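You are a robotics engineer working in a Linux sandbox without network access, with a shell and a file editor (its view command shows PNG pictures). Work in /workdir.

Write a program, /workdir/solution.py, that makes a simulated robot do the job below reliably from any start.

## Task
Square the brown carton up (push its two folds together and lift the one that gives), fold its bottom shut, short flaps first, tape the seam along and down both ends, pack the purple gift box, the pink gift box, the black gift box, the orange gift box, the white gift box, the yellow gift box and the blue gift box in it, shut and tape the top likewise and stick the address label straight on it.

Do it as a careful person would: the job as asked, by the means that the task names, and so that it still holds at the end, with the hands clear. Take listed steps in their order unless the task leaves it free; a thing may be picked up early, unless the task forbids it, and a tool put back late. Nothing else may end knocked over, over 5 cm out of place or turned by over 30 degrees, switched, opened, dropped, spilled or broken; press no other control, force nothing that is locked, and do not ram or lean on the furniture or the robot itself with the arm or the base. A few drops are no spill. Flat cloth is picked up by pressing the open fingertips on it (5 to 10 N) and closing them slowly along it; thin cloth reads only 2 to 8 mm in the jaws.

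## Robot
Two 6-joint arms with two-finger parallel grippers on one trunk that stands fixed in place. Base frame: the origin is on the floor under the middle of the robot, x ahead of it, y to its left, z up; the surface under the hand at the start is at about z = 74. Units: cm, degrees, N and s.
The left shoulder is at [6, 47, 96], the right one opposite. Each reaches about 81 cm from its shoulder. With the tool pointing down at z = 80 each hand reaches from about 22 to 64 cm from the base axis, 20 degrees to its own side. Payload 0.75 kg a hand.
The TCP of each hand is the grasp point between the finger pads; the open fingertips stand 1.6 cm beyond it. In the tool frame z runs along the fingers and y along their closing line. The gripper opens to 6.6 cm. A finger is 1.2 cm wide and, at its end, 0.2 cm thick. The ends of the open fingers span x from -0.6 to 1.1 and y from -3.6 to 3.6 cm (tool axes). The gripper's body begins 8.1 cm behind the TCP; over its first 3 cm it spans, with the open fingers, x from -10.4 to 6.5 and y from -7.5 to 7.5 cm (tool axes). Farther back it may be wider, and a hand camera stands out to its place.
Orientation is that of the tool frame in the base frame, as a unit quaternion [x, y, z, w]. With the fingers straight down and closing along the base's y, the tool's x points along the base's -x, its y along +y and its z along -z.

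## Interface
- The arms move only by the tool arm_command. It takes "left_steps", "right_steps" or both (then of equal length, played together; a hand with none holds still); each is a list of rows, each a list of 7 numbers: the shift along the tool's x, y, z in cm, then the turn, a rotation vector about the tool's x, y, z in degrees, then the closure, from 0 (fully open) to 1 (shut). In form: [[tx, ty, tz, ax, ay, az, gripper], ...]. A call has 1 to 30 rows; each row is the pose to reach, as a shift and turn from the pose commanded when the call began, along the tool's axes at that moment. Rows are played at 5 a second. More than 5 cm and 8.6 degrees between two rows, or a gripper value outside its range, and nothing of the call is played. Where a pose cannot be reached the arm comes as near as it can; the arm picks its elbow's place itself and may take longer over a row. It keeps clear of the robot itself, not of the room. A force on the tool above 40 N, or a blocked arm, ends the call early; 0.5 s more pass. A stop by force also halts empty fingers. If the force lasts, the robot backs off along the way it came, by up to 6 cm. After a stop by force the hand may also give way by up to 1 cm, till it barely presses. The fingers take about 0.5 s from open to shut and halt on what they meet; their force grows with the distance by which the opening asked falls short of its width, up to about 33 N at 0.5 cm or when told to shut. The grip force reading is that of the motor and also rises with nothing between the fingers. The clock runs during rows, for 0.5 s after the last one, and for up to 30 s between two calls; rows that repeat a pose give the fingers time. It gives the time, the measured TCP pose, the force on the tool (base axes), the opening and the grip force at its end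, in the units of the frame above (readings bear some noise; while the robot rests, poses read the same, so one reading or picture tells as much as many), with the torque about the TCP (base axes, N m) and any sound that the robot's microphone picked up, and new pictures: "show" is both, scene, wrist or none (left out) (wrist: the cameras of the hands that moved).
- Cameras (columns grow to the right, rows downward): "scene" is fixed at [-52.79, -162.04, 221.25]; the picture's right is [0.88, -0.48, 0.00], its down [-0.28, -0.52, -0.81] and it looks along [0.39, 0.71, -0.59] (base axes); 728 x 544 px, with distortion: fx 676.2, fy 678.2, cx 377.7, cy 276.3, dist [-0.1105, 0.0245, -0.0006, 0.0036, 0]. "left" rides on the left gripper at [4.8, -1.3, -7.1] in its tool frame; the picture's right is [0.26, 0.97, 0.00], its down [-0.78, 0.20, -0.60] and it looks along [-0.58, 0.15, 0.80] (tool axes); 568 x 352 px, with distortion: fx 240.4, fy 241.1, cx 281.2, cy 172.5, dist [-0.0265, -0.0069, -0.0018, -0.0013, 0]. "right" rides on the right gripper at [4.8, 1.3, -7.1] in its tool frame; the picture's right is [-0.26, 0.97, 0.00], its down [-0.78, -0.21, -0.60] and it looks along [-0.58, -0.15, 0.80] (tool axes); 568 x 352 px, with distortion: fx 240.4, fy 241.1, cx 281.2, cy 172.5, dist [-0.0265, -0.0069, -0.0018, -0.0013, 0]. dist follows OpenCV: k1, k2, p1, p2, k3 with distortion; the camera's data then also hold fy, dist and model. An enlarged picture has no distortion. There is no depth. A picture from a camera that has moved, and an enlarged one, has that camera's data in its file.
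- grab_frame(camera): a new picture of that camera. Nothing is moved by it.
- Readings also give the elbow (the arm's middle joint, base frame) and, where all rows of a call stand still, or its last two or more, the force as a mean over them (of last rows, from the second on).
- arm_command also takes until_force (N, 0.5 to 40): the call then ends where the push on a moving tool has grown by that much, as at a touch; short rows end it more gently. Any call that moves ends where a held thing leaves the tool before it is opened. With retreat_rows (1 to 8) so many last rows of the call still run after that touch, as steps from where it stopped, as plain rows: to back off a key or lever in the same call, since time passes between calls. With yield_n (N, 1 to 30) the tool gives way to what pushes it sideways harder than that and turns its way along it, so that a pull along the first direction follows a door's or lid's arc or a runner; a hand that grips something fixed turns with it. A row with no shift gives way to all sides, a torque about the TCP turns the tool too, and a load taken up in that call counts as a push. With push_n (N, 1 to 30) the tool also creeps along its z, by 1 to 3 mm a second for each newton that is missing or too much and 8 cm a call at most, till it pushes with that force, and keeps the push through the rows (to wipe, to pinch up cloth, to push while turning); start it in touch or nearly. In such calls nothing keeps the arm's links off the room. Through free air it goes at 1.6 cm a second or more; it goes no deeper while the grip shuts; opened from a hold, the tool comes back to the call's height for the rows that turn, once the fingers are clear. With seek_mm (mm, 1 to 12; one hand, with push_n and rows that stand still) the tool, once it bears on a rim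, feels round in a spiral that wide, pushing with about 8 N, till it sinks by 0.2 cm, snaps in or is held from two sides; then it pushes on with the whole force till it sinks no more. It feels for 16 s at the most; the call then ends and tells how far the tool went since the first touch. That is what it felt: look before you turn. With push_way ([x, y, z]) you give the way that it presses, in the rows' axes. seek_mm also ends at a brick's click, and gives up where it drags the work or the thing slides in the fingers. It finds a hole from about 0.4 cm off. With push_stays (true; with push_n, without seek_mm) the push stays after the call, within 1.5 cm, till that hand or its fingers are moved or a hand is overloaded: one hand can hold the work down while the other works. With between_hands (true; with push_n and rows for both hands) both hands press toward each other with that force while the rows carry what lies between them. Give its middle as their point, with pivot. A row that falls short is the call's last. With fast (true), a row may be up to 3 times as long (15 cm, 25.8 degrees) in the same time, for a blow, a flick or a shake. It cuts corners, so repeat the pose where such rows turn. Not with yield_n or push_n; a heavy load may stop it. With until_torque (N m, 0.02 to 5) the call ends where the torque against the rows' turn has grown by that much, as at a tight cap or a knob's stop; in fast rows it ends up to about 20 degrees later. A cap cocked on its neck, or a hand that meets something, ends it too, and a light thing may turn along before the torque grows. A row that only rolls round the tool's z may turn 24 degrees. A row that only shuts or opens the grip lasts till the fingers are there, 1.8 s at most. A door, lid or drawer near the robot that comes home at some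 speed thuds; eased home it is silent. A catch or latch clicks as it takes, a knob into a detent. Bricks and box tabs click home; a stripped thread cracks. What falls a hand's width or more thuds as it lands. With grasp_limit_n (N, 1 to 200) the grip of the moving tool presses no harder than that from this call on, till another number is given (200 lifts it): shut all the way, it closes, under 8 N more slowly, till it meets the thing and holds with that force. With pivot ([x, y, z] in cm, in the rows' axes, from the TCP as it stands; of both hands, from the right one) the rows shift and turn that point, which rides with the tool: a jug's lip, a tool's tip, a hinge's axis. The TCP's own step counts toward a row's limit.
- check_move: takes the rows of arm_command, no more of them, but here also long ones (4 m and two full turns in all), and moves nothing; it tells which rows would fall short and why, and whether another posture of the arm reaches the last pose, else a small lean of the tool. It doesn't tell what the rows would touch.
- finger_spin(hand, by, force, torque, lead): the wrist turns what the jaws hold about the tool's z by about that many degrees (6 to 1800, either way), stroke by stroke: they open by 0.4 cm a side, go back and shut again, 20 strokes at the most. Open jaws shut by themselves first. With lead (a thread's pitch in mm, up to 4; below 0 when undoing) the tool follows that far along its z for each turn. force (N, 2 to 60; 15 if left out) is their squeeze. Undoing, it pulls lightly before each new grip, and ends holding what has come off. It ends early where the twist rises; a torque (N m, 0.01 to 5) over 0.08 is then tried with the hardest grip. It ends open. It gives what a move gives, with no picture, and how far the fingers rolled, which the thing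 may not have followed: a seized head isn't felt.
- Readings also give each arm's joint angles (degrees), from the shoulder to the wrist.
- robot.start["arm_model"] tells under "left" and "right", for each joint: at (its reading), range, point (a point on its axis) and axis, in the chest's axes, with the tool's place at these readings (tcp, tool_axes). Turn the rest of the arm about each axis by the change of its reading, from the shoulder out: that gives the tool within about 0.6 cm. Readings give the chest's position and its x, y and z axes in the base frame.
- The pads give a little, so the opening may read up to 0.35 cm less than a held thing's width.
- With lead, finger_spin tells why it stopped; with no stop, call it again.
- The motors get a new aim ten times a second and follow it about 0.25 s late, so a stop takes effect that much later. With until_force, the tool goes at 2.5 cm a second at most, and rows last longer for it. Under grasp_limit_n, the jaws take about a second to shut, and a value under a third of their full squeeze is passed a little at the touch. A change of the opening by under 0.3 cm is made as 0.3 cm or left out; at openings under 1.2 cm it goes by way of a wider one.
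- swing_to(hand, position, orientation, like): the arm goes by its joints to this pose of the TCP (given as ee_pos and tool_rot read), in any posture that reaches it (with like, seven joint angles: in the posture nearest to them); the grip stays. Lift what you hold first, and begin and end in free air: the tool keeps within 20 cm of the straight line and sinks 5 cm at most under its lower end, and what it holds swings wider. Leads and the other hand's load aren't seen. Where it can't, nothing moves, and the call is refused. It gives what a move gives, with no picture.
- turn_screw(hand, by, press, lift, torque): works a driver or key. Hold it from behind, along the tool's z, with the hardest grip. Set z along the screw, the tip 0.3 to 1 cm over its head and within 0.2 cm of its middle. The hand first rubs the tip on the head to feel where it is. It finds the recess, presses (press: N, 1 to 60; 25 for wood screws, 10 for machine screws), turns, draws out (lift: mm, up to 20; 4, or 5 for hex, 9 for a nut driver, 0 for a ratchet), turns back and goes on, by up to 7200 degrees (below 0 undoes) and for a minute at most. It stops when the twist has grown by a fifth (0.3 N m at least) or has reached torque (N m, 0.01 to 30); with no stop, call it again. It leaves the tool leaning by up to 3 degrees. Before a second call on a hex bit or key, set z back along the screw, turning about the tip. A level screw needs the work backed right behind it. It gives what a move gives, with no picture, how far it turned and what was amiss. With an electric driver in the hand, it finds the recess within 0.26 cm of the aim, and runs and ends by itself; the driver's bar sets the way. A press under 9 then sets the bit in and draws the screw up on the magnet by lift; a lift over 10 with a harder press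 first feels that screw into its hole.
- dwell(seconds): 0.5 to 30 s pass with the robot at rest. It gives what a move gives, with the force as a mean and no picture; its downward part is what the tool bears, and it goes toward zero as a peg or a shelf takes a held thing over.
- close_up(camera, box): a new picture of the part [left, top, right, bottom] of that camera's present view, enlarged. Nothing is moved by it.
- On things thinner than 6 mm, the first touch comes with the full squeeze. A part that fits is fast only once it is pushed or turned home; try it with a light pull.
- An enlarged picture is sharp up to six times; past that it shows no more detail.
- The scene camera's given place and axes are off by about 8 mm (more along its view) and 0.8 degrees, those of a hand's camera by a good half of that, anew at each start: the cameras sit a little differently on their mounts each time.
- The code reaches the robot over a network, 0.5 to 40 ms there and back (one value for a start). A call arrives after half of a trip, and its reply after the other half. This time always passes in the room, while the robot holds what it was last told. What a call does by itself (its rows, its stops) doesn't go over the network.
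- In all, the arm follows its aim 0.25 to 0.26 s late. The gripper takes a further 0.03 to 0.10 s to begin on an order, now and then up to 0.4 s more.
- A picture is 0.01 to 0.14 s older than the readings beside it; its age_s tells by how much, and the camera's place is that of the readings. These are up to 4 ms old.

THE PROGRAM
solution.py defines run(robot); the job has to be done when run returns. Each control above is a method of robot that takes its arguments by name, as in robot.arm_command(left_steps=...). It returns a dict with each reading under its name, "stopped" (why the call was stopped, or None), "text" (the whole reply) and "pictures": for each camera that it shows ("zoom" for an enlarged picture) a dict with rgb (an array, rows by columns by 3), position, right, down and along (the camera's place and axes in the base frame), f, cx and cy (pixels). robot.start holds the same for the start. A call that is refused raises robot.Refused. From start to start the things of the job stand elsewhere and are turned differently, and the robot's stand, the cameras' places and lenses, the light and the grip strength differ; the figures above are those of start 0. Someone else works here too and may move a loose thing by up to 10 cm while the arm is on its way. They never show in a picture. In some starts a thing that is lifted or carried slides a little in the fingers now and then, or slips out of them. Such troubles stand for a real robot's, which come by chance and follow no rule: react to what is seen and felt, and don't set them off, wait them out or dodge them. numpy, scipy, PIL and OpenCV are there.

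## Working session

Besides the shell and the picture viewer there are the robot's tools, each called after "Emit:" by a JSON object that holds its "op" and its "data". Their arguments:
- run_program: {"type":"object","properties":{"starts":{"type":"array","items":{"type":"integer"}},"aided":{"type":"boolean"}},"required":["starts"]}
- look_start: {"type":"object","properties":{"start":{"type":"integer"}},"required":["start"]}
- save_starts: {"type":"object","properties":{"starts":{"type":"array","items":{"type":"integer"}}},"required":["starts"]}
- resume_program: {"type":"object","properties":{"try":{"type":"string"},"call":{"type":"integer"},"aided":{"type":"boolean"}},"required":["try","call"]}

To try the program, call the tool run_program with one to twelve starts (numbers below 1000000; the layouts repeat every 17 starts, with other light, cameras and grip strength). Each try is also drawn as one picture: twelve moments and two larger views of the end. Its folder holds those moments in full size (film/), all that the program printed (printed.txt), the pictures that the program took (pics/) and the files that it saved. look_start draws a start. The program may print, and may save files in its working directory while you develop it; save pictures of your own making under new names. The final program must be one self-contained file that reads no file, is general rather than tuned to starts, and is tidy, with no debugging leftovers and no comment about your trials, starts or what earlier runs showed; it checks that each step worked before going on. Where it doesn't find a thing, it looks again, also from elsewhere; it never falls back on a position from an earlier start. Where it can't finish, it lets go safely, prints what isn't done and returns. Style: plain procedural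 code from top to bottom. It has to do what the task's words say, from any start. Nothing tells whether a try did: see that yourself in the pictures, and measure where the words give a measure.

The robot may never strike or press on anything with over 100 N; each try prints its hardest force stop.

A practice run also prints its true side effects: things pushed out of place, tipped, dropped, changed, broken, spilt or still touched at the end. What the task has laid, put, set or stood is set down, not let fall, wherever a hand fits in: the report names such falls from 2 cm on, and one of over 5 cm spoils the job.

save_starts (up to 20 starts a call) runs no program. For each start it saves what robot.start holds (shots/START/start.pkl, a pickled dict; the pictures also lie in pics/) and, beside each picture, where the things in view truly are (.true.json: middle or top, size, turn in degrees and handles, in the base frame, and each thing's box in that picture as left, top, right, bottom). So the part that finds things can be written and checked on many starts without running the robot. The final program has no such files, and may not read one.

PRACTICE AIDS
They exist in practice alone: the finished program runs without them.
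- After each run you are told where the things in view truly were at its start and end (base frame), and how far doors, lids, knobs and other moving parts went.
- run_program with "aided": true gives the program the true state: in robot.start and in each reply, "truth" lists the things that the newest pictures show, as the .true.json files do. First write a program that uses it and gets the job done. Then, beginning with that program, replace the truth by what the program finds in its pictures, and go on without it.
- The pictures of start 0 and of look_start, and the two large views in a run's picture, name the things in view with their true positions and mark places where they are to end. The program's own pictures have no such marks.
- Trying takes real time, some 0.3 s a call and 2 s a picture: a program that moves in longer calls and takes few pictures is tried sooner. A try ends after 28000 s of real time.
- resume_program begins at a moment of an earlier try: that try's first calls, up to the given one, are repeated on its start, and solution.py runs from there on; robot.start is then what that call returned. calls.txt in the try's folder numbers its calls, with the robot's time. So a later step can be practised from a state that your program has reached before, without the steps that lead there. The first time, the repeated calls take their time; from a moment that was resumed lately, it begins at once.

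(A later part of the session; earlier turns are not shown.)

```bash
cd /workdir; cat src/base.py src/motion.py
```

```text
import numpy as np
import cv2
from scipy.optimize import linear_sum_assignment
from scipy.spatial.transform import Rotation

HANDS = ("left", "right")
X, Y, UP = np.eye(3)
TABLE = 74.0
UPPER_ARM, FOREARM, HAND_LENGTH, ELBOW_OFFSET = 30.6, 30.0, 20.0, 11.27
JOINT_LOW = np.array([-175.0, -104.0, 2.0, -175.0, -105.0, -175.0])
JOINT_HIGH = np.array([175.0, 70.0, 178.0, 175.0, 126.0, 175.0])
SIDE = {"left": 1.0, "right": -1.0}
SHOULDER_PLAN = np.array([6.0, 47.0, 96.0])
SHOULDER = {hand: SHOULDER_PLAN * (1, SIDE[hand], 1) for hand in HANDS}


def vec(*values):
    return np.array(values, float)


def unit(v):
    v = np.asarray(v, float)
    return v / np.linalg.norm(v)


def turn(axis, degrees):
    return Rotation.from_rotvec(unit(axis) * np.radians(degrees)).as_matrix()


def pose(position, axes=None):
    T = np.eye(4)
    T[:3, 3] = position
    if axes is not None:
        T[:3, :3] = axes
    return T


def inv(T):
    return pose(-T[:3, :3].T @ T[:3, 3], T[:3, :3].T)


def apply(T, points):
    return np.asarray(points, float) @ T[:3, :3].T + T[:3, 3]


def rotvec(R):
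    return np.degrees(Rotation.from_matrix(R).as_rotvec())


def from_rotvec(v):
    return Rotation.from_rotvec(np.radians(v)).as_matrix()


def tool_axes(along, closing):
    """Tool frame with the fingers along `along`, closing as near to `closing` as can be."""
    z = unit(along)
    y = unit(np.asarray(closing, float) - z * np.dot(closing, z))
    return np.column_stack([np.cross(y, z), y, z])


def heading(degrees):
    return vec(np.cos(np.radians(degrees)), np.sin(np.radians(degrees)), 0.0)


def bearing_of(direction):
    return np.degrees(np.arctan2(direction[1], direction[0]))


def wrap(degrees, period=360.0):
    return (degrees + period / 2) % period - period / 2


def blend(A, B, t):
    return pose(A[:3, 3] + t * (B[:3, 3] - A[:3, 3]),
                A[:3, :3] @ from_rotvec(t * rotvec(A[:3, :3].T @ B[:3, :3])))


def rot_x(d):
    c, s = np.cos(np.radians(d)), np.sin(np.radians(d))
    return np.array([[1, 0, 0], [0, c, -s], [0, s, c]])


def rot_y(d):
    c, s = np.cos(np.radians(d)), np.sin(np.radians(d))
    return np.array([[c, 0, s], [0, 1, 0], [-s, 0, c]])


def rot_z(d):
    c, s = np.cos(np.radians(d)), np.sin(np.radians(d))
    return np.array([[c, -s, 0], [s, c, 0], [0, 0, 1]])


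def arm_frames(hand, q):
    """Elbow, wrist and tool pose for the six joint angles."""
    s = SIDE[hand]
    waist = rot_z(-s * q[0])
    elbow = SHOULDER[hand] + waist @ rot_y(q[1] + ELBOW_OFFSET) @ UP * UPPER_ARM
    fore = waist @ rot_y(q[1] + q[2])
    wrist = elbow + fore @ UP * FOREARM
    axes = fore @ rot_z(-s * q[3]) @ rot_y(q[4]) @ rot_z(-s * q[5])
    return elbow, wrist, pose(wrist + axes[:, 2] * HAND_LENGTH, axes)


def arm_postures(hand, T):
    """Both wrist postures (elbow up) that give this tool pose, each with its margin to the joint limits."""
    s = SIDE[hand]
    w = T[:3, 3] - T[:3, 2] * HAND_LENGTH - SHOULDER[hand]
    reach = np.linalg.norm(w)
    cosine = (reach ** 2 - UPPER_ARM ** 2 - FOREARM ** 2) / (2 * UPPER_ARM * FOREARM)
    if abs(cosine) > 1:
        return []
    bend = np.arccos(cosine)
    upper = np.degrees(np.arctan2(np.hypot(w[0], w[1]), w[2])
                       - np.arctan2(FOREARM * np.sin(bend), UPPER_ARM + FOREARM * cosine))
    q = [-s * np.degrees(np.arctan2(w[1], w[0])), upper - ELBOW_OFFSET, np.degrees(bend) + ELBOW_OFFSET]
    M = (rot_z(-s * q[0]) @ rot_y(q[1] + q[2])).T @ T[:3, :3]
    pitch = np.degrees(np.arccos(np.clip(M[2, 2], -1, 1)))
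    first, last = np.degrees(np.arctan2(M[1, 2], M[0, 2])), np.degrees(np.arctan2(M[2, 1], -M[2, 0]))
    out = []
    for a, b, c in ((first, pitch, last), (wrap(first + 180), -pitch, wrap(last + 180))):
        full = np.array(q + [-s * a, b, -s * c])
        margin = min((full - JOINT_LOW).min(), (JOINT_HIGH - full).min(), np.degrees(bend) - 10)
        out.append((full, margin))
    return out


# ---------------------------------------------------------------- arms

FRICTION = vec(0.12, 0.35, 0.37, 0.12, 0.16, 0.23)
SAG_GAIN = vec(0.0, 0.155, 0.08, 0.8, 0.4, 1.0)
SAG_BIAS = vec(0.0, 0.15, 0.0, 0.0, 0.0, 0.0)
GIVE = vec(1.0, 0.3, 0.45, 3.0, 1.5, 3.0)
TIP = vec(0.25, 0.0, 1.6)
STATE = {}


class Trouble(Exception):
    """A step cannot be done or did not work."""


def joint_lines(hand, q):
    """The six joint axes, a point on each, and the tool pose."""
    elbow, wrist, T = arm_frames(hand, q)
    s = SIDE[hand]
    waist = rot_z(-s * q[0])
    fore = waist @ rot_y(q[1] + q[2])
    axes = np.array([-s * UP, waist[:, 1], waist[:, 1], -s * fore[:, 2],
                     (fore @ rot_z(-s * q[3]))[:, 1], -s * T[:3, 2]])
    return axes, np.array([SHOULDER[hand], SHOULDER[hand], elbow, wrist, wrist, wrist]), T


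def torques(axes, points, place, force):
    return (np.cross((place - points) / 100, force) * axes).sum(1)


def lead(hand, q, slack, press):
    """By how much the joints' aim must lead them, against weight, friction and what the tool presses on."""
    axes, points, T = joint_lines(hand, q)
    weight = np.zeros(6)
    for kg, centre, joints in ((0.8, 0.3 * points[1] + 0.7 * points[2], 2), (0.75, 0.4 * points[2] + 0.6 * points[3], 3),
                               (0.9, apply(T, (-1, 0, -13)), 6)):
        weight[:joints] += torques(axes, points, centre, -9.81 * kg * UP)[:joints]
    sag = SAG_BIAS + SAG_GAIN * weight
    friction = FRICTION + vec(0, 0.53 * abs(sag[1]), 0, 0, 0, 0)
    loads = [load for load in (STATE[hand]["load"], press) if load is not None]
    return friction * slack - sag + GIVE * sum(torques(axes, points, apply(T, p), f) for p, f in loads)


def motor_angles(hand):
    return np.delete(STATE["reply"][hand + "_joint angles"], 2)


def joints(hand):
    return motor_angles(hand) + STATE[hand]["offsets"]


def at(hand):
    return arm_frames(hand, joints(hand))[2]


def motor_pose(hand, q):
    """The pose that the robot has to be given for these joint angles."""
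    return shifted(arm_frames(hand, q - STATE[hand]["offsets"])[2], SHOULDER_PLAN * (1, SIDE[hand], 1) - SHOULDER[hand])


def opening(hand):
    return STATE["reply"][hand + "_grip_width"]


def goal(hand):
    return STATE[hand]["goal"]


def shifted(T, shift):
    return pose(T[:3, 3] + shift, T[:3, :3])


def lag(hand, point=TIP):
    return apply(at(hand), point) - apply(goal(hand), point)


def put(point, place, axes):
    """The tool pose with these axes that brings this point of the tool to that place."""
    return pose(np.asarray(place, float) - axes @ np.asarray(point, float), axes)


def lean(direction, degrees):
    return -UP * np.cos(np.radians(degrees)) + unit(direction) * np.sin(np.radians(degrees))


def posture(hand, T, near):
    """The joint angles for this pose that lie nearest to `near`, and their margin to the limits."""
    postures = arm_postures(hand, T)
    if not postures:
        return near, -99.0
    return min(postures, key=lambda p: np.abs(p[0] - near).sum())


def call(name, **arguments):
    reply = getattr(STATE["robot"], name)(**arguments)
    if "left_ee_pos" in reply:
        STATE["reply"] = reply
    return reply


def begin(robot):
    STATE.update(robot=robot, reply=robot.start)
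    for hand in HANDS:
        STATE[hand] = dict(offsets=np.zeros(6), grip=0.0, load=None, held=np.zeros((0, 4)), slack=np.zeros(6))
        STATE[hand].update(q=joints(hand), goal=at(hand), aim=at(hand))


def swing(hand, q):
    """Goes straight by the joints to these angles; it also puts the known aim in step with the robot's."""
    arm = STATE[hand]
    slack = np.clip((q - joints(hand)) / 0.5, -1, 1)
    aimed = q + lead(hand, q, slack, None)
    aim = motor_pose(hand, aimed)
    reply = call("swing_to", hand=hand, position=aim[:3, 3].tolist(), like=np.insert(aimed - arm["offsets"], 2, 0.0).tolist(),
                 orientation=Rotation.from_matrix(aim[:3, :3]).as_quat().tolist())
    arm.update(goal=arm_frames(hand, q)[2], q=q, slack=slack, aim=aim)
    return not reply["stopped"]


def steps_needed(starts, ends, cm, degrees):
    steps = [inv(A) @ B for A, B in zip(starts, ends)]
    longest = max(max(np.linalg.norm(s[:3, 3]) / cm, np.linalg.norm(rotvec(s[:3, :3])) / degrees) for s in steps)
    return max(1, int(np.ceil(longest - 1e-6)))


def next_row(hand, last, T, press):
    q, margin = posture(hand, T, last["q"])
    if margin < -3:
        raise Trouble("the %s hand cannot reach %s" % (hand, T[:3, 3].round()))
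    slack = np.clip(last["slack"] + (q - last["q"]) / 0.15, -1, 1)
    return dict(goal=T, q=q, slack=slack, aim=motor_pose(hand, q + lead(hand, q, slack, press)))


def plan_rows(ways, cm, degrees, press):
    """Cuts the hands' ways into short rows that are played together."""
    rows = [{hand: STATE[hand] for hand in ways}]
    for k in range(max(len(way) for way in ways.values())):
        starts = {hand: rows[-1][hand]["goal"] for hand in ways}
        ends = {hand: way[min(k, len(way) - 1)] for hand, way in ways.items()}
        count = steps_needed(starts.values(), ends.values(), cm, degrees)
        for i in range(count):
            last, row = rows[-1], {}
            for hand in ways:
                pressing = press[hand][k] if isinstance(press.get(hand), list) else press.get(hand)
                row[hand] = next_row(hand, last[hand], blend(starts[hand], ends[hand], (i + 1) / count), pressing)
            parts = steps_needed([last[hand]["aim"] for hand in ways], [row[hand]["aim"] for hand in ways], 4.8, 8.3)
            rows += [{hand: dict(row[hand], aim=blend(last[hand]["aim"], row[hand]["aim"], (j + 1) / parts)) for hand in ways}
                     for j in range(parts)]
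    return rows[1:]


def move(left=None, right=None, cm=3.0, degrees=6.5, press=None, hold=0, **options):
    """Takes the hands through poses in straight lines. `press` gives, by hand, a point of the tool and its force."""
    ways = {hand: way if isinstance(way, list) else [way] for hand, way in zip(HANDS, (left, right)) if way is not None}
    rows = plan_rows(ways, cm, degrees, press or {})
    rows += rows[-1:] * hold
    for first in range(0, len(rows), 30):
        part, steps = rows[first:first + 30], {}
        for hand in ways:
            relative = [inv(STATE[hand]["aim"]) @ row[hand]["aim"] for row in part]
            steps[hand + "_steps"] = [[*T[:3, 3].tolist(), *rotvec(T[:3, :3]).tolist(), STATE[hand]["grip"]] for T in relative]
        reply = call("arm_command", **steps, **options)
        for hand in ways:
            STATE[hand].update(part[-1][hand])
        if reply["stopped"]:
            print("stopped:", reply["stopped"])
            for hand in ways:
                swing(hand, joints(hand))
            return False
    return True


def fingers(hand, closure, rows=3, **options):
    STATE[hand]["grip"] = closure
    call("arm_command", **{hand + "_steps": [[0, 0, 0, 0, 0, 0, closure]] * rows}, **options)


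def follow(hand, way):
    """For each posture that the way can begin in: the joint angles all along it, and their least margin to the limits."""
    for q, margin in arm_postures(hand, way[0]):
        postures = [q]
        for A, B in zip(way, way[1:]):
            count = steps_needed([A], [B], 3.0, 6.0) if margin > 0 else 0
            for i in range(count):
                q, room = posture(hand, blend(A, B, (i + 1) / count), postures[-1])
                margin = min(margin, room, 40 - np.abs(q - postures[-1]).max())
                postures.append(q)
        yield postures, margin
```

```bash
cd /workdir; cat src/room.py
```

```text
# ---------------------------------------------------------------- keeping clear

ROOM = {}
BERTH = 3.0


def prism(T, outline, low, high):
    """A convex solid: the corners of its lower and upper face, anticlockwise. Over eight corners a face, it counts as round."""
    outline = np.asarray(outline, float)
    return np.array([apply(T, np.column_stack([outline, np.full(len(outline), z)])) for z in (low, high)])


def block(T, low, high):
    return prism(T, [(low[0], low[1]), (high[0], low[1]), (high[0], high[1]), (low[0], high[1])], low[2], high[2])


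def drum(T, centre, radius, low, high, corners=32):
    angles = np.linspace(0, 2 * np.pi, corners, endpoint=False)
    return prism(T, np.column_stack([np.cos(angles), np.sin(angles)]) * radius + centre[:2], low, high)


def furnish():
    """The robot's stand, the table and the walls, as blocks that the arms keep out of."""
    here = np.eye(4)
    ROOM.update(table=[block(here, (10, -120, 60), (100, 90, TABLE))],
                walls=[block(here, (85, -120, 60), (100, 90, 200)), block(here, (-40, 64, 60), (100, 90, 200))],
                neighbour=[block(here, (20, -120, 60), (100, -66, 92)), block(here, (55, -120, 60), (100, -62, 112))],
                stand=[block(here, (-20, -62, 70), (19, 62, 83.5)), block(here, (-8, -6, 70), (7, 6, 170))])


def hand_balls(hand):
    """Balls that cover the hand, in the tool's frame: a centre and a radius each."""
    half = STATE[hand].get("span", opening(hand)) / 2
    fingers_ = [(0.25 + edge * (0.25 + 0.18 * back), side * (half + 0.1 + 0.17 * back), 1.6 - back, 0.3 + 0.19 * back)
                for side in (1, -1) for edge in (1, -1) for back in (0.25, 1.2, 2.3, 3.6, 5.0, 6.6)]
    rail = [(0, y, -8.8, 2.4) for y in (-6, -3, 0, 3, 6)]
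    return np.array(fingers_ + rail + [(4.8, -1.3 * SIDE[hand], -8.2, 2.5), (-8.5, 0, -12, 3.4), (-4.5, 0, -12.3, 3),
                                       (0, 0, -13, 3.8), (0, 0, -19, 4)])


def balls_along(first, last, count, radius):
    return np.column_stack([np.linspace(first, last, count), np.full(count, radius)])


def arm_balls(hand, q):
    """Balls that cover the hand, what it holds and the arm, in the base frame; the last four are the arm's foot."""
    elbow, wrist, T = arm_frames(hand, q)
    balls = np.vstack([hand_balls(hand), STATE[hand]["held"]])
    knee = SHOULDER[hand] + rot_z(-SIDE[hand] * q[0]) @ rot_y(q[1]) @ UP * 30
    return np.vstack([np.column_stack([apply(T, balls[:, :3]), balls[:, 3]]), balls_along(wrist, elbow, 7, 4.5)[1:],
                      balls_along(knee, SHOULDER[hand], 7, 4.0)[:6], balls_along(SHOULDER[hand], SHOULDER[hand] - 8 * UP, 2, 8.5)])


def other(hand):
    return HANDS[hand == "left"]


def ruler(blocks):
    """A function that tells the gaps between each of these blocks and some balls."""
    blocks = np.array(blocks)
    edges = np.stack([blocks[:, 0, 1], blocks[:, 0, 3], blocks[:, 1, 0]], 1) - blocks[:, :1, 0]
    centres, sizes = blocks.mean((1, 2)), np.linalg.norm(edges, axis=2)
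    axes = (edges / sizes[..., None]).transpose(0, 2, 1)

    def gaps(balls):
        beyond = np.abs((balls[:, :3] - centres[:, None]) @ axes) - sizes[:, None] / 2
        return np.linalg.norm(beyond.clip(0), axis=2) + beyond.max(2).clip(max=0) - balls[:, 3]

    return gaps


def blocks_but(ignore):
    return [solid for name, solids in ROOM.items() if name not in ignore for solid in solids]


def gauge(hand, ignore=()):
    """A function that tells, for joint angles, the gap between this arm and each block, and last the other arm or its own foot."""
    outside, beside = ruler(blocks_but(ignore)), arm_balls(hand, joints(hand))[-2:]
    if other(hand) not in ignore:
        beside = np.vstack([beside, arm_balls(other(hand), joints(other(hand))) + (0, 0, 0, 1)])

    def gaps(q):
        balls = arm_balls(hand, q)[:-4]
        apart = np.linalg.norm(balls[:, None, :3] - beside[:, :3], axis=2) - balls[:, 3:] - beside[:, 3]
        return np.append(outside(balls).min(1), apart.min())

    return gaps


def sweep(a, b):
    """About how far the hand goes between two postures, in cm."""
    return np.abs(b - a) @ vec(0.9, 0.9, 0.7, 0.35, 0.35, 0.2)


def route(hand, first, last):
    """Postures by which the arm gets from one to the other without touching anything."""
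    gaps = gauge(hand)
    need = np.minimum(BERTH, np.minimum(gaps(first), gaps(last)) - 0.3)

    def free(a, b):
        return all((gaps(q) >= need).all() for q in np.linspace(a, b, 3 + int(sweep(a, b) / 2.5)))

    if free(first, last):
        return [last]
    chance = np.random.default_rng(0)
    stops = (first + chance.uniform(-0.2, 1.2, (900, 1)).clip(0, 1) * (last - first)
             + chance.normal(size=(900, 6)) * chance.uniform(0.2, 1.3, (900, 1)) * (25, 30, 30, 30, 30, 25))
    stops = [q for q in stops if (q > JOINT_LOW + 12).all() and (q < JOINT_HIGH - 4).all() and abs(q[4]) > 10
             and 25 < q[2] < 150 and (gaps(q) >= need + 1).all()]
    ahead, behind = [], []
    for stop in sorted(stops, key=lambda q: sweep(first, q) + sweep(q, last)):
        reached, leads = free(first, stop), free(stop, last)
        if reached and leads:
            return [stop, last]
        for a, b in [(stop, b) for b in behind[:8] if reached] + [(a, stop) for a in ahead[:8] if leads]:
            if free(a, b):
                return [a, b, last]
        ahead, behind = ahead + [stop] * reached, behind + [stop] * leads
    raise Trouble("the %s arm has no free way" % hand)


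def glide(hand, first, last):
    """Swings between two postures, in parts where the tool would stray far from the straight line."""
    postures = np.linspace(first, last, 13)
    path = np.array([arm_frames(hand, q)[2][:3, 3] for q in postures])
    stray = np.linalg.norm(path - np.linspace(path[0], path[-1], 13), axis=1).max()
    if stray > 14 or path[:, 2].min() < path[[0, -1], 2].min() - 3:
        middle = next((postures[k] for k in (6, 5, 7, 4, 8) if abs(postures[k, 4]) > 10), postures[6])
        glide(hand, first, middle)
        glide(hand, middle, last)
    elif not swing(hand, last):
        raise Trouble("the %s arm met something on its way" % hand)


def travel(hand, q):
    """Takes the arm through free air to these joint angles."""
    stops = [joints(hand)] + route(hand, joints(hand), q)
    for first, last in zip(stops, stops[1:]):
        glide(hand, first, last)


def rate(hand, ways, ignore=(), reach=12.0, gap=1.5):
    """Of these ways, the first that the arm can follow with room to spare, else the best one: its merit (1 at best,
    below 0 if it cannot be followed), its number, the way itself and the posture that it begins in."""
    gaps, best = gauge(hand, ignore), (-9.0, None, None, None)
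    for number, way in enumerate(ways):
        for postures, margin in follow(hand, way):
            if margin / reach > best[0]:
                merit = min(margin / reach, min(gaps(q).min() for q in postures) / gap, 1.0)
                best = max(best, (merit - sweep(joints(hand), postures[0]) / 5000, number, way, postures[0]), key=lambda item: item[0])
        if best[0] > 0.93:
            break
    return best


def choose(hand, ways, ignore=(), reach=12.0, gap=1.5):
    merit, _, way, q = rate(hand, ways, ignore, reach, gap)
    if merit < -0.3:
        raise Trouble("the %s hand cannot get there" % hand)
    return way, q


def set_out(hand, ways, ignore=(), reach=12.0, gap=1.5):
    """Chooses one of the ways and takes the arm to its first pose."""
    way, q = choose(hand, ways, ignore, reach, gap)
    travel(hand, q)
    return way


def set_out_both(ways, ignore=(), reach=12.0, gap=1.5):
    """Chooses a way for each hand, so that the two can be played together, and takes the arms to their first poses."""
    rated = [sorted((rate(hand, [way], (*ignore, other(hand)), reach, gap) for way in ways[hand]), key=lambda item: -round(item[0], 1))[:8]
             for hand in HANDS]
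    bodies = [[np.array([arm_balls(hand, posture(hand, T, item[3])[0]) for T in item[2]]) for item in items if item[0] > -0.3]
              for hand, items in zip(HANDS, rated)]
    best = -0.3, None
    for left, a in zip(rated[0], bodies[0]):
        for right, b in zip(rated[1], bodies[1]):
            apart = np.linalg.norm(a[:, :, None, :3] - b[:, None, :, :3], axis=3) - a[:, :, None, 3] - b[:, None, :, 3]
            merit = min(left[0], right[0], apart.min() / 1.5)
            best = (merit, (left, right)) if merit > best[0] + 0.08 else best
    if best[1] is None:
        raise Trouble("the hands cannot get there together")
    for hand, item in zip(HANDS, best[1]):
        travel(hand, item[3])
    return [item[2] for item in best[1]]


def facing(hand, place, along, roll=0.0):
    """Tool axes with the fingers this way and the camera toward the shoulder, then rolled."""
    outward = unit((np.asarray(place) - SHOULDER[hand]) * (1, 1, 0))
    return tool_axes(along, np.cross(UP, outward)) @ rot_z(roll)
```

```bash
cd /workdir; cat src/carton.py src/setup.py src/flaps.py
```

```text
# ---------------------------------------------------------------- the opened carton

# Its frame: x along the seam, toward the right arm; z toward the flaps that are being worked on.
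HALF, SHORT_HINGE, FLAP, BOARD = vec(12.15, 8.7, 5.05), 4.7, 8.6, 0.175
FLAPS = dict(near=Y, far=-Y, lefthand=X, righthand=-X)
SHELL = ("walls", *FLAPS)
CARTON = dict(lying=True, bottom=False, numbers=np.zeros(8))


def carton_pose(x, y, yaw, shear=0.0):
    """The middle of the carton. Lying, it is placed by the wall that it lies on."""
    if CARTON["lying"]:
        return flat_pose(x, y, yaw) @ pose(rot_y(shear) @ UP * HALF[1] + BOARD * UP, rot_x(90))
    return flat_pose(x, y, yaw, TABLE + HALF[2] + (BOARD if CARTON["bottom"] else FLAP))


def carton_now():
    return carton_pose(*CARTON["numbers"][:4])


def hinge_of(flap, shear=0.0):
    """The frame of a flap's crease in the carton's frame, with y inward; and half its length."""
    inward, skew = FLAPS[flap], rot_z(-shear)
    if inward[1]:
        return pose(-skew @ inward * HALF[1] + HALF[2] * UP, tool_axes(UP, inward)), HALF[0]
    return pose(-inward * HALF[0] + SHORT_HINGE * UP, tool_axes(UP, skew @ inward)), HALF[1]


def carton_parts(x, y, yaw, shear, *angles):
    C, parts = carton_pose(x, y, yaw, shear), dict(walls=[])
    for flap, angle in zip(FLAPS, angles):
        H, half = hinge_of(flap, shear)
        parts[flap] = [block(C @ H @ pose((0, 0, 0), rot_x(-angle)), (0.25 - half, -BOARD, 0), (half - 0.25, BOARD, FLAP))]
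        parts["walls"].append(block(C @ H, (-half, -BOARD, -2 * H[2, 3] - FLAP * (not CARTON["bottom"])), (half, BOARD, 0)))
    if CARTON["bottom"]:
        parts["walls"].append(block(C, -HALF - (0, 0, BOARD), HALF * (1, 1, -1) + (0, 0, 3 * BOARD)))
    return parts


def carton_solids(*numbers):
    return sum(carton_parts(*numbers).values(), [])


def expect(**changes):
    """Notes what has been done to the carton: its place (x, y, yaw), its shear or the angles of its flaps."""
    numbers = CARTON["numbers"].copy()
    for name, value in changes.items():
        numbers[slice(3) if name == "place" else 3 + ("shear", *FLAPS).index(name)] = value
    CARTON["numbers"] = numbers
    ROOM.update(carton_parts(*numbers))


def angle_of(flap):
    return CARTON["numbers"][3 + ("shear", *FLAPS).index(flap)]


def fit_carton(views, reach, unsure):
    """The carton's numbers as the views show them, and the share of its edges that are met. `unsure` gives ranges of angles."""
    numbers, others = CARTON["numbers"], lying_about()
    numbers = search(views, carton_solids, varied(numbers, 2, np.linspace(-3, 3, 7) * min(reach, 8) ** 0.8), reach, max(0.6, reach / 9), others)[0]
    for name, (low, high) in unsure.items():
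        index = 3 + ("shear", *FLAPS).index(name)
        numbers = search(views, carton_solids, varied(numbers, index, np.arange(low, high + 1, 4) - numbers[index]), 1.0 * (index == 3), 0.5, others)[0]
    return fit_edges(views, lambda x: carton_solids(*x), numbers, (1, 1, 3, 4, 6, 6, 6, 6), (7, 5, 3, 2), others=others)[::2]


def inspect(hands=HANDS, reach=3.0, **unsure):
    """Looks at the carton with the scene camera and these hands, and notes how it stands."""
    views = []
    for bearing, tilt, further in ((0, 35, reach), (50, 30, 12.0), (-50, 30, 20.0)):
        middle = carton_now()[:3, 3] + 3 * UP
        views += [peek(hand, middle, bearing, tilt, distance=36) for hand in hands] + [zoom(middle, 22 + further)]
        numbers, share = fit_carton(views, further, unsure)
        if share > 0.35:
            CARTON["numbers"] = numbers
            expect()
            return views
    raise Trouble("the carton is not as it should be")


# ---------------------------------------------------------------- setting the carton up

DIAGONAL = -50.0


def workplace():
    return vec(max(37.0, STATE["edge"] + 10), -3.0, DIAGONAL)


def anvil_way(F, along):
    """The left hand, half open, standing on the table behind the left fold."""
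    T = F @ put(TIP, (-13.3, along, -0.2), tool_axes(lean(X, 27), -Y))
    return [shifted(T, 10 * UP), shifted(T, 2 * UP), T]


def pusher(F, along, flip, x, z, slope=12.0):
    """The open right hand with the inside of its rear finger's tip at this place of the carton's cross-section."""
    return F @ put((0.25, 3.3 * flip, 1.6), (x, along, z), tool_axes(lean(-X, slope), flip * X))


def pusher_way(F, along, flip, first, last):
    """The right hand comes down beside the right fold, and carries it on an arc from one angle of the wall to another."""
    fold = lambda angle: vec(10.6 + 17 * np.cos(np.radians(angle)), 0.3 + 17 * np.sin(np.radians(angle)))
    x, z = fold(first) + (2.8, -0.2)
    way = [pusher(F, along, flip, x, z + rise) for rise in (10, 2, 0)]
    for angle in np.linspace(first, last, 24):
        x, z = fold(angle) + unit((-13.4, 0.3) - fold(angle)) * np.interp(angle, (2, 30, 60, 120), (3.2, 2.6, 1.6, 1.2))
        way.append(pusher(F, along, flip, x, z, np.interp(angle, (20, 120), (12, 45))))
    return way


def fold_places(F, ignore):
    """Where along the folds the hands have the most room, and how much."""
    options = []
    for along in (0, -2, 2, -4, 4):
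        left = rate("left", [anvil_way(F, np.clip(along, -3, 3))], ignore)
        right = rate("right", [pusher_way(F, along, flip, 2, 100) for flip in (1, -1)], ignore)
        options.append((min(left[0], right[0]) - 0.05 * abs(along), along, (1, -1)[right[1] or 0]))
    return max(options)


def make_room():
    """Moves the gift boxes that lie where the hands or the carton will have to be."""
    F, W = flat_pose(*PLACES["carton"]), flat_pose(*workplace())
    busy = [block(F, (-23, -6.5, 0), (35, 6.5, 9)), block(W, (-14.5, -11, 0), (14.5, 11, 9)), block(W @ pose((0, 0, 0), rot_z(-40)), (-14.5, -11, 0), (14.5, 11, 9))]
    for name in sorted(GIFTS, key=lambda name: -np.hypot(*(PLACES[name] - PLACES["carton"])[:2])):
        if ruler(busy)(vec(*PLACES[name][:2], TABLE + 2, 3.3)[None]).min() < 0:
            move_aside(name, busy)


def square():
    """Pushes the carton's two folds together till the right one rises, and so far over that it springs back to square."""
    F = flat_pose(*PLACES["carton"])
    find_again("left", "carton", [peek(hand, apply(F, (x, 0, 1)), tilt=10) for hand, x in zip(HANDS, (-8, 25))] + [zoom(apply(F, (8, 0, 0)), 24)])
    make_room()
    expect(place=PLACES.pop("carton"), shear=88.0)
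    del ROOM["carton"]
    for attempt in range(4):
        F, angle, ignore = flat_pose(*CARTON["numbers"][:3]), max(2.0, 90 - angle_of("shear")), (*SHELL, "table")
        fingers("left", 0.5)
        fingers("right", 0.0)
        _, along, flip = fold_places(F, (*ignore, *HANDS))
        left = set_out("left", [anvil_way(F, np.clip(along, -3, 3))], (*ignore, "right"), gap=1.0)
        right = set_out("right", [pusher_way(F, along, flip, angle, 100 + 4 * attempt)], (*ignore, "left"), gap=1.0)
        move(left[1], right[1])
        move(left[2], shifted(right[2], -1.2 * UP) if angle < 8 else right[2], cm=0.7)
        if angle < 8:
            error = lag("right")[2] - 0.5 - 0.2 * attempt
            right = [shifted(T, error * UP) for T in right]
            move(right=right[2], cm=0.5)
        move(right=right[3], cm=0.7)
        move(right=right[4:])
        move(right=[shifted(goal("right"), F[:3, :3] @ shift) for shift in ((4, 0, 1), (10, 0, 4), (10, 0, 9))])
        move(left=[shifted(goal("left"), F[:3, :3] @ shift) for shift in ((-1.5, 0, 2), (-6, 0, 16))])
        expect(place=(*apply(F, (3, 0, 0))[:2], CARTON["numbers"][2]), shear=0.0)
        inspect(reach=6.0, shear=(-20, 88))
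        if abs(angle_of("shear")) < 9:
            return
    raise Trouble("the carton would not stay square")


def standing_way(C, S, foot, flip, slant):
    """The left hand takes the upper long flap of the lying carton C and swings it up till it stands at S."""
    G = pose((-4.5, HALF[1], 11.2), tool_axes(rot_y(-slant) @ -UP, flip * Y))
    first = C @ pose(G[:3, 3], rot_x(-12) @ G[:3, :3])
    last = S @ pose(G[:3, 3], rot_x(-11) @ G[:3, :3])
    back = shifted(first, -6 * (C @ G)[:3, 2])
    way = [shifted(back, 6 * UP), back, first]
    for t in np.linspace(0, 1, 7):
        T, tilts = blend(first, last, t), np.radians(89 * t + vec(0, 4, 8))
        way.append(pose((*T[:2, 3], TABLE + 2 + (17.2 * np.cos(tilts) + (11.5 + foot) * np.sin(tilts)).max()), T[:3, :3]))
    return way + [shifted(S @ G, -0.3 * UP)]


def stand_up(place):
    """Stands the lying carton up at this place, with the flaps that face the robot on top."""
    C = carton_now()
    fingers("left", 0.0)
    CARTON["lying"] = False
    S = carton_pose(*place)
    CARTON["lying"] = True
    ways = [standing_way(C, S, S[2, 3] - TABLE, flip, slant) for slant in (25, 40, 55, 10) for flip in (1, -1)]
    way = set_out("left", ways, (*SHELL, "right"))
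    stand_aside("right", S[None, :3, 3])
    move(left=way[1])
    move(left=way[2], cm=1.5)
    fingers("left", 1.0, 6, grasp_limit_n=200)
    move(left=way[3:], cm=1.5, degrees=4)
    fingers("left", 0.5)
    move(left=shifted(goal("left"), 7 * UP - 4 * goal("left")[:3, 2]))
    CARTON["lying"] = False
    expect(place=place, near=0, far=0, lefthand=0, righthand=0)
    inspect(reach=4.0)


# ---------------------------------------------------------------- flaps

def on_flap(flap, angles, radius, along=0.0, side=1):
    """Places for a fingertip beside a flap at these angles: outside it (side 1) or inside (-1), `along` the carton's x or y."""
    H = carton_now() @ hinge_of(flap, angle_of("shear"))[0]
    along *= np.cross(FLAPS[flap], UP).sum()
    return [apply(H, rot_x(-angle) @ (along, -0.5 * side, radius)) for angle in angles]


def inward(flap):
    return carton_now()[:3, :3] @ FLAPS[flap]


def short_way(flap, roll, last, along=0.0):
    """A shut hand folds a short flap, and on into the carton."""
    angles, axes = np.linspace(min(angle_of(flap), 0) - 20, last, 20), tool_axes(-UP, rot_z(roll) @ inward(flap))
    way = [put(TIP, place, turn(np.cross(inward(flap), UP), np.interp(angle, (0, 90, 165), (30, 20, -12))) @ axes)
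           for angle, place in zip(angles, on_flap(flap, angles, 6.0, along))]
    return [shifted(way[0], 8 * UP)] + way


def back_out(way, flap):
    """The way back from a folded short flap."""
    return way[11:][::-1] + [shifted(way[11], 12 * UP - 5 * inward(flap))]


def crease_short_flaps():
    """Folds both short flaps so far in that they stay shut."""
    for attempt in range(3):
        for hand in HANDS:
            fingers(hand, 1.0)
        ways = {hand: [short_way(hand + "hand", roll, 170) for roll in (45, -45, 135, -135, 30, -30, 150, -150)] for hand in HANDS}
        left, right = set_out_both(ways, ("walls", "lefthand", "righthand"), gap=0.8)
        move(left[1:], right[1:], cm=1.0)
        call("dwell", seconds=6)
        move(back_out(left, "lefthand"), back_out(right, "righthand"))
        expect(lefthand=92, righthand=92, shear=0)
        inspect(lefthand=(0, 110), righthand=(0, 110))
        if min(angle_of("lefthand"), angle_of("righthand")) > 84:
            return
    raise Trouble("the short flaps would not stay down")


def near_way(angles, along, slope, slant, flip):
    """The shut right hand folds the near long flap."""
    way_in = rot_z(slant) @ inward("near")
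    way = [put(TIP, place, tool_axes(lean(way_in, slope), flip * np.cross(way_in, UP))) for place in on_flap("near", angles, 6.0, along)]
    return [shifted(way[0], 8 * UP - 2 * way_in)] + way


def far_way(angles, along, slope, slant, flip):
    """The open left hand folds the far long flap with one finger; the other one comes down on the near flap."""
    way_in = rot_z(slant) @ inward("far")
    across = np.cross(way_in, UP)
    way = [put(TIP, place + 3.45 * across, tool_axes(lean(way_in, slope), flip * across)) for place in on_flap("far", angles, 6.6, along)]
    return [shifted(way[0], 8 * UP - 2 * way_in)] + way


def fold_long_flaps():
    """Folds both long flaps at once; the left hand stays and holds them down."""
    fingers("left", 0.0)
    near, far = (np.interp(range(17), (0, 7, 12, 16), (min(angle_of(flap), 0) - 20, 50, middle, 100)) for flap, middle in (("near", 100), ("far", 52)))
    ways = dict(left=[far_way(far, 6.0, slope, slant, flip) for slope in (48, 40) for slant in (38, 50) for flip in (1, -1)],
                right=[near_way(near, 6.0, slope, slant, flip) for slope in (40, 50) for slant in (0, -15, 15) for flip in (1, -1)])
    left, right = set_out_both(ways, SHELL)
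    move(left[1:], right[1:], cm=1.0)
    expect(near=90, far=90)
    move(right=shifted(right[-1], 12 * UP - 8 * inward("near")))
```

```bash
cd /workdir; cat src/gifts.py src/shapes.py src/dev.py; cat w/dry.py w/dry_patch.py w/mklay.py
```

```text
# ---------------------------------------------------------------- gift boxes

GIFT_SQUEEZE = 12
SLOPES = (0, -15, 15, -30, 30, -42, -52)


def lying_about(but=()):
    """The solids of the things on the table, which may hide something."""
    return solids_at({name: place for name, place in PLACES.items() if name not in but}) + ROOM["stand"]


def find_again(hand, name, views):
    """Finds a thing where it was or near there; failing that it looks from elsewhere. Tells how far it has moved."""
    was = PLACES[name]
    for reach, style in ((2.0, None), (13, None), (13, (0, 10, 0)), (25, (70, 30, 60)), (70, (-70, 30, -60))):
        if style:
            views = views + [peek(hand, vec(*was[:2], TABLE + 2), *style, distance=33), zoom(vec(*was[:2], TABLE), reach + 5)]
        if name in GIFTS:
            near = [gift for gift in GIFTS if gift in PLACES and np.hypot(*(PLACES[gift] - was)[:2]) < reach + 3]
            found = find_gifts(views, near, lying_about(but=near), was, reach)
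        else:
            found = {name: find(views, name, lying_about(but=[name]), was, reach)}
        if found.get(name) is not None:
            for thing, place in found.items():
                note(thing, place)
            return np.hypot(*(PLACES[name] - was)[:2])
    raise Trouble("the %s is not to be found" % title(name))


def title(name):
    return name + " gift box" if name in GIFTS else dict(gun="tape gun", feeder="label feeder").get(name, name)


def gift_grip(slope, quarter, twist=0.0, side=0.0):
    """The tool's pose on a gift box, in the box's frame; the hand leans by `slope` to the side of its camera."""
    return put((0.25, 0, 0.8), (0, 0, GIFT[2] - 1.2), rot_z(90 * quarter + twist) @ rot_x(side) @ rot_y(180 + slope))


def from_above(T, height):
    return [shifted(T, height * UP), T]


def grasp_ways(name, slope):
    B = flat_pose(*PLACES[name])
    return [from_above(B @ gift_grip(slope, quarter, twist, side), 7)
            for twist, side in ((0, 0), (14, 0), (-14, 0), (0, 10), (0, -10), (14, 10), (-14, -10), (14, -10), (-14, 10)) for quarter in range(4)]


def held_gift(hand, expected):
    """The pose of the gift box in the tool's frame, as the hand's camera shows it; None if the hand holds none."""
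    if not 3.2 < opening(hand) < 5.6:
        return None
    T, view = at(hand), look(hand)
    held = lambda x: pose((x[0], 0, x[1])) @ expected @ pose((0, 0, 0), turn(expected[1, :3], x[2]))
    numbers, _, share = fit_edges([view], lambda x: [block(T @ held(x), GIFT * (-0.5, -0.5, 0), GIFT * (0.5, 0.5, 1))],
                                  (0, 0, 0), (0.6, 0.5, 6), (20, 12, 7, 4, 3))
    return held(numbers) if share > 0.25 else expected


def take_gift(hand, name, slope):
    """Picks the gift box up, and gives its pose in the tool's frame."""
    for attempt in range(6):
        fingers(hand, 0.0)
        set_out(hand, grasp_ways(name, slope), [name], gap=0.8)
        if find_again(hand, name, [look(hand)]) > 2.0:
            continue
        way = min(grasp_ways(name, slope), key=lambda way: np.linalg.norm(rotvec(goal(hand)[:3, :3].T @ way[0][:3, :3])))
        B = flat_pose(*PLACES[name])
        if move(**{hand: [shifted(way[1], 3 * UP), way[1]]}, cm=1.5) and lag(hand)[2] < 0.9:
            fingers(hand, 1.0, 5, grasp_limit_n=GIFT_SQUEEZE)
            if 3.2 < opening(hand) < 5.6:
                quarter = round(np.degrees(np.arctan2(-(inv(B) @ way[1])[0, 1], (inv(B) @ way[1])[1, 1])) / 90)
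                K = inv(gift_grip(slope, quarter))
                STATE[hand]["held"] = np.array([(*apply(K, (x, y, z)), 1.2) for x in (-1.5, 1.5) for y in (-1.5, 1.5) for z in (1.1, 2.7)])
                move(**{hand: shifted(way[1], 7 * UP)})
                K = held_gift(hand, K)
                if K is not None:
                    del PLACES[name], ROOM[name]
                    return K
        let_go(hand, 0.0)
    raise Trouble("could not pick up the %s" % title(name))


def let_go(hand, closure, rise=8.0):
    fingers(hand, closure)
    STATE[hand].update(held=np.zeros((0, 4)), load=None)
    move(**{hand: shifted(goal(hand), rise * UP)}, cm=2.0)


def set_gift(hand, K, B, rise, ignore=()):
    """Sets the held gift box down at this pose, whichever side comes first. Tells if it was still in the hand."""
    sides = [B @ pose((0, 0, 0), rot_z(90 * quarter)) for quarter in range(4)]
    merit, number, way, q = rate(hand, [from_above(shifted(side @ inv(K), 1.0 * UP), rise) for side in sides], ignore, gap=0.8)
    if merit < -0.8:
        raise Trouble("the %s hand cannot set the gift box down" % hand)
    travel(hand, q)
    K = held_gift(hand, K)
    if K is not None:
        T = sides[number] @ inv(K)
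        move(**{hand: [shifted(T, rise * UP), shifted(T, 1.5 * UP)]})
        T = shifted(T, -lag(hand) * (1, 1, 0))
        move(**{hand: shifted(T, -0.35 * UP)}, cm=0.6)
    let_go(hand, 0.1, rise)
    return K is not None


def free_spots(hand, name, busy):
    """Places on the table that are free and handy for this hand, the nearest first."""
    spots = PLAN[::8, ::8].reshape(-1, 3) + TABLE * UP
    room = ruler(blocks_but((name, "table")) + busy)(np.column_stack([spots + 6 * UP, np.full(len(spots), 3.0)])).min(0)
    out = np.linalg.norm((spots - SHOULDER[hand])[:, :2], axis=1)
    good = (room > 4.5) & (spots[:, 0] > STATE["edge"] + 5) & (out > 26) & (out < 56) & (np.abs(spots[:, 1]) < 53)
    cost = np.linalg.norm(spots[:, :2] - PLACES[name][:2], axis=1) + 3 * np.maximum(out - 46, 0) - 3 * np.minimum(room, 7)
    return spots[good][np.argsort(cost[good])]


def move_aside(name, busy):
    """Puts a gift box on a free and handy place, off these blocks."""
    hand = HANDS[int(PLACES[name][1] < -0.8)]
    fingers(hand, 0.0)
    slope = max(SLOPES, key=lambda slope: min(rate(hand, grasp_ways(name, slope), [name], gap=0.8)[0], 0.6) - abs(slope) / 500)
    places = [vec(*spot_[:2], bearing_of(spot_ - SHOULDER[hand])) for spot_ in free_spots(hand, name, busy)[:30]]
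    merit, number = rate(hand, [from_above(flat_pose(*place) @ gift_grip(slope, quarter), 7) for place in places for quarter in range(4)], [name])[:2]
    if merit < 0:
        raise Trouble("there is no room for the %s" % title(name))
    set_gift(hand, take_gift(hand, name, slope), flat_pose(*places[number // 4]), 7)
    note(name, places[number // 4])
    find_again(hand, name, [look(hand)])


# ---------------------------------------------------------------- the things

GIFT = vec(5.0, 5.0, 3.8)
ROLLER, ROLL, HANDLE = vec(14.15, -5.1, 0.0), vec(3.67, 0.92, 0.0), vec(-8.9, -1.72, 0.0)


def gift_solids(x, y, yaw, z=TABLE):
    return [block(flat_pose(x, y, yaw, z), GIFT * (-0.5, -0.5, 0), GIFT * (0.5, 0.5, 1))]


def flat_solids(x, y, yaw):
    """The flat carton about the middle of the long wall that it lies on: x toward its right fold."""
    T = flat_pose(x, y, yaw)
    return [block(T, (5.25, -13.65, 1.0), (29.1, 13.65, 1.37)),
            block(T @ pose((-12, 0, 0.55), rot_y(-2)), (-0.1, -13.3, -0.17), (16.75, 13.3, 0.17))]


def gun_solids(T):
    """The tape gun about its middle: x from the handle to the roller, z along the roll's axis, away from the side plate."""
    angles = np.radians(np.arange(16) // 4 * 90 + np.tile((10, 35, 55, 80), 4))
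    ring = np.column_stack([np.cos(angles), np.sin(angles)])
    handle = prism(T @ pose(HANDLE, np.roll(np.eye(3), 1, 0)), 0.7 * ring + np.sign(ring) * (0.45, 0.9), -6.35, 6.35)
    plate = prism(T, [(-3.8, -3.1), (9.6, -4.55), (9.6, -1.5), (3.7, 2.6), (-3.8, 2.25)], -2.9, -2.65)
    return [handle, drum(T, ROLL, 5.4, -2.4, 2.4), drum(T, ROLL, 3.78, 2.3, 2.42), drum(T, ROLLER, 1.2, -2.6, 2.6, 16), plate]


def lying_gun_solids(x, y, yaw):
    return gun_solids(flat_pose(x, y, yaw, TABLE + 2.9))


def feeder_solids(x, y, yaw):
    """The feeder, and the label that it offers toward its -y."""
    T = flat_pose(x, y, yaw)
    return [block(T, (-5.9, -5.0, 0), (5.9, 5.8, 7.3)), block(T, (-3.8, -8.3, 7.48), (3.8, 3.1, 7.5))]


def easel_solids(x, y, yaw):
    return [block(flat_pose(x, y, yaw) @ pose((0, 0, 0), rot_y(28.5)), (0, -21.1, 0), (0.3, 21.1, 30.3))]


import pickle, os, glob, copy
from PIL import Image
np.set_printoptions(precision=2, suppress=True, linewidth=200)
DEV = dict(n=0, log=[])
_call = call

def call(name, **arguments):
    reply = _call(name, **arguments)
    DEV["n"] += 1
    if reply.get("truth"): DEV["truth"] = reply["truth"]
    return reply

_move = move
def move(*a, **k):
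    ok = _move(*a, **k)
    r = STATE["reply"]
    for h in HANDS:
        if k.get(h) is not None and ok:
            s = STATE[h]
            DEV["log"].append((h, s["q"], posture(h, s["aim"], s["q"])[0], posture(h, at(h), s["q"])[0], s["slack"], r[h + "_wrist_force"], r[h + "_ft_torque"], DEV["n"], s["load"]))
    return ok

def show(h, tag=""):
    r = STATE["reply"]; T = at(h); A = goal(h)
    print(DEV["n"], tag, h[0], "pos", T[:3, 3].round(1), "lag", lag(h).round(1), "rot", rotvec(T[:3, :3] @ A[:3, :3].T).round(1), "F", np.round(r[h + "_wrist_force"]), "w", r[h + "_grip_width"], "q", joints(h).round().astype(int))

def dproject(p, X):
    d = np.atleast_2d(X) - p["position"]
    z = d @ p["along"]
    x, y = d @ p["right"] / z, d @ p["down"] / z
    return np.column_stack([p["cx"] + p["f"] * x, p["cy"] + p.get("fy", p["f"]) * y])

def snap(cam, name=None, box=None):
    r = call("grab_frame", camera=cam) if box is None else call("close_up", camera=cam, box=[int(b) for b in box])
    p = next(iter(r["pictures"].values()))
    name = "%s%03d" % (name or cam[0], DEV["n"])
    Image.fromarray(p["rgb"]).save(name + ".png")
    pickle.dump(p | {"truth": r.get("truth"), "tools": {h: at(h) for h in HANDS}, "q": {h: motor_angles(h) for h in HANDS}, "w": {h: opening(h) for h in HANDS}, "slack": {h: STATE[h]["slack"] for h in HANDS}}, open(name + ".pkl", "wb"))
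    return p

def dzoom(X, radius=25):
    p = DEV.get("scene") or STATE["robot"].start["pictures"]["scene"]
    u, v = dproject(p, X)[0]
    r = radius * p["f"] / np.linalg.norm(X - p["position"])
    return snap("scene", "z", [max(0, u - r * 1.33), max(0, v - r), min(727, u + r * 1.33), min(543, v + r)])

def things():
    t = DEV.get("truth") or STATE["robot"].start["truth"]
    return t["things"] if isinstance(t, dict) else t

def truth(name):
    return next((x for x in things() if x["name"] == name), None)

def angles(X=None, radius=25):
    snap("scene") if X is None else dzoom(np.asarray(X, float), radius)
    short = lambda s: "".join(w[0] for w in s.replace("brown carton", "").replace("bottom", "B").replace("top", "T").replace("flap", "").replace("wall", "W").replace("red tape", "").split()) or "C"
    print("   ", DEV["n"], "; ".join("%s %s" % (short(x["name"]), "%d" % x["now"] if "now" in x else (x.get("centre", x.get("top")), x.get("yaw"), x.get("tilt"))) for x in sorted(things(), key=lambda x: x["name"]) if "carton" in x["name"] or "tape" in x["name"]))

_view_of = view_of
def view_of(picture, hand=None):
    v = _view_of(picture, hand)
    name = "%s%03d" % (hand[0] if hand else "S" if "dist" in picture and np.any(picture["dist"]) else "z", DEV["n"])
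    if "robot" in STATE and DEV.get("save", True):
        pickle.dump(picture | {"truth": DEV.get("truth"), "q": {h: motor_angles(h) for h in HANDS}, "w": {h: opening(h) for h in HANDS}, "cal": calib()}, open(name + ".pkl", "wb"))
        Image.fromarray(picture["rgb"]).save(name + ".png")
    v["file"] = name
    return v

def calib():
    return copy.deepcopy(dict(mount=MOUNT, shoulder=SHOULDER, offsets={h: STATE[h]["offsets"] for h in HANDS}, places=PLACES, room=ROOM, carton=CARTON, held={h: STATE[h]["held"] for h in HANDS}))

def versus():
    """Found places against the truth."""
    T = {t["name"]: t for t in things()}; out = []
    for n, p in PLACES.items():
        t = next((t for k, t in T.items() if "yaw" in t and "centre" in t and (k == "brown carton" if n == "carton" else n + " gift" in k if n in GIFTS else k.endswith(n))), None)
        if t: out.append("%s %.1f %.1f %.0f" % (n[:3], p[0] - t["centre"][0], p[1] - t["centre"][1], wrap(p[2] - t["yaw"], 90 if n in GIFTS else 360)))
    print("   vs truth:", "; ".join(out))

def checkpoint(**extra):
    keep = {k: v for k, v in STATE.items() if k != "robot"}
    keep["reply"] = {k: v for k, v in keep["reply"].items() if k != "pictures"}
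    pickle.dump(dict(state=keep, n=DEV["n"], truth=DEV.get("truth"), scene=DEV.get("scene") or STATE["robot"].start["pictures"]["scene"], extra=extra, cal=calib()), open("ck%d.pkl" % DEV["n"], "wb"))
    print("CHECKPOINT", DEV["n"])

def resume(robot, run, n):
    c = pickle.load(open("/workdir/runs/%03d_start%s/ck%d.pkl" % (run, DEV.get("start") or os.getcwd().split("start")[-1], n), "rb"))
    if "state" in c: STATE.update(c["state"])
    else:
        STATE["reply"] = c["last"]
        for h in HANDS: STATE[h] = dict(q=c["q"][h], grip=c["grip"][h], load=None, slack=c["slack"][h], goal=c["goal"][h], aim=c["aim"][h])
    STATE["robot"] = robot
    if "cal" in c:
        for d, k in ((MOUNT, "mount"), (SHOULDER, "shoulder"), (PLACES, "places"), (ROOM, "room"), (CARTON, "carton")): d.update(c["cal"].get(k, {}))
    DEV.update(n=c["n"], scene=c["scene"], truth=c.get("truth"))
    return c["extra"]

def run(robot):
    try:
        trial(robot)
    except (Trouble, robot.Refused) as e:
        print("TROUBLE", DEV["n"], e)
    pickle.dump(DEV["log"], open("log.pkl", "wb"))
    print(" " * 1500)
"""Dry run of solution.py against an ideal robot: dry.py 'code' start..."""
import sys, os, pickle, glob, time, copy, numpy as np
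sys.path.insert(0, "/workdir"); os.makedirs("/tmp/dry", exist_ok=True); os.chdir("/tmp/dry")
import solution as S
class R:
    class Refused(Exception): pass
    def __getattr__(s, name):
        def f(**k):
            r = dict(S.STATE["reply"]); r["stopped"] = None; return r
        return f
S.joints = lambda h: S.STATE[h]["q"]
S.opening = lambda h: 5.0 if S.STATE[h]["grip"] == 1 and S.STATE.get("gift") else 6.6 * (1 - S.STATE[h]["grip"])
S.angles = S.snap = S.dzoom = S.look = S.zoom = S.show = S.checkpoint = S.truth = lambda *a, **k: None
S.find_again = lambda *a, **k: 0.0
S.held_gift = lambda h, K: K
_take, _set = S.take_gift, S.set_gift
def take(*a, **k): S.STATE["gift"] = True; return _take(*a, **k)
def set_(*a, **k):
    r = _set(*a, **k); S.STATE["gift"] = False; return r
S.take_gift, S.set_gift = take, set_
_choose = S.choose
def choose(hand, ways, *a, **k):
    m, n, way, q = S.rate(hand, ways, *a, **k)
    if m < S.DEV.get("tell", 0.5): print("   [%s %s merit %.2f #%s q %s]" % (sys._getframe(2).f_code.co_name, hand, m, n, None if q is None else q.round().astype(int)))
    if m < -0.3: raise S.Trouble("the %s hand cannot get there" % hand)
    return way, q
S.choose = choose
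if os.path.exists("/workdir/w/dry_patch.py"): exec(open("/workdir/w/dry_patch.py").read(), S.__dict__)
def layout(s):
    c = pickle.load(open("/workdir/w/lay/%d.pkl" % s, "rb"))
    S.STATE.clear(); S.STATE["robot"] = R(); st = pickle.load(open("/workdir/shots/%d/start.pkl" % s, "rb")); S.STATE["reply"] = st
    for h in S.HANDS:
        q = np.delete(st[h + "_joint angles"], 2); T = S.arm_frames(h, q)[2]
        S.STATE[h] = dict(offsets=np.zeros(6), grip=0.0, load=None, held=np.zeros((0, 4)), slack=np.zeros(6), q=q, goal=T, aim=T)
    S.CARTON.update(lying=True, bottom=False, numbers=np.zeros(8)); S.ROOM.clear(); S.PLACES.clear(); S.mount_cameras(); S.furnish(); S.STATE["edge"] = c["edge"]; S.DEV["n"] = 0
    S.STATE["scene"] = S.view_of.__globals__["_view_of"](st["pictures"]["scene"])
    for n, p in c["places"].items(): S.note(n, p)
starts = [int(a) for a in sys.argv[2:]] or sorted(int(f.split("/")[-1][:-4]) for f in glob.glob("/workdir/w/lay/*.pkl"))
for s in starts:
    layout(s); t = time.process_time(); print("start", s, end=" ")
    try: exec(sys.argv[1], S.__dict__); print("ok", S.DEV["n"], "calls %.0fs" % (time.process_time() - t))
    except S.Trouble as e:
        import traceback; print("TROUBLE", e, [f.name for f in traceback.extract_tb(e.__traceback__)][2:])
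def fit_carton(views, reach, unsure): return CARTON["numbers"], 1.0
_both = set_out_both
def set_out_both(ways, ignore=(), reach=12.0, gap=1.5):
    try: out = _both(ways, ignore, reach, gap)
    except Trouble:
        print([[round(rate(h, [w], (*ignore, other(h)), reach, gap)[0], 1) for w in ways[h]] for h in HANDS]); raise
    if DEV.get("tell", 0.5) > 0.9: print("   pair", [(next(i for i, w in enumerate(ways[h]) if w is o), round(rate(h, [o], (*ignore, other(h)), reach, gap)[0], 1)) for h, o in zip(HANDS, out)])
    return out
_aside = move_aside
def move_aside(name, busy): _aside(name, busy); print("(%s->%s)" % (name, PLACES[name][:2]), end=" ")
def lag(hand, point=None): return vec(0, 0, 0.4)
exec(open("/workdir/w/off.py").read())
for d in sys.argv[1:]:
    s=int(d.split("start")[1]); cks=sorted(glob.glob("/workdir/runs/%s/ck*.pkl"%d), key=lambda f:int(f.split("ck")[-1][:-4]))
    if cks: c=pickle.load(open(cks[0],"rb")); out=dict(places=c["cal"]["places"],edge=c["state"]["edge"])
    else:
        fresh(); furnish(); A=run_views(d); V=[v for v in A if v["file"][0]=="S"][1:2]+[v for v in A if v["file"][0]=="z"][:3]+[v for v in A if v["hand"]][:16]; STATE["scene"]=V[0]
        calibrate(V); out=dict(places=dict(PLACES),edge=front_edge(V))
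    pickle.dump(out,open("/workdir/w/lay/%d.pkl"%(s%17),"wb")); print(s,out["edge"],{k:out["places"][k].round() for k in ("carton","gun","easel")})
```

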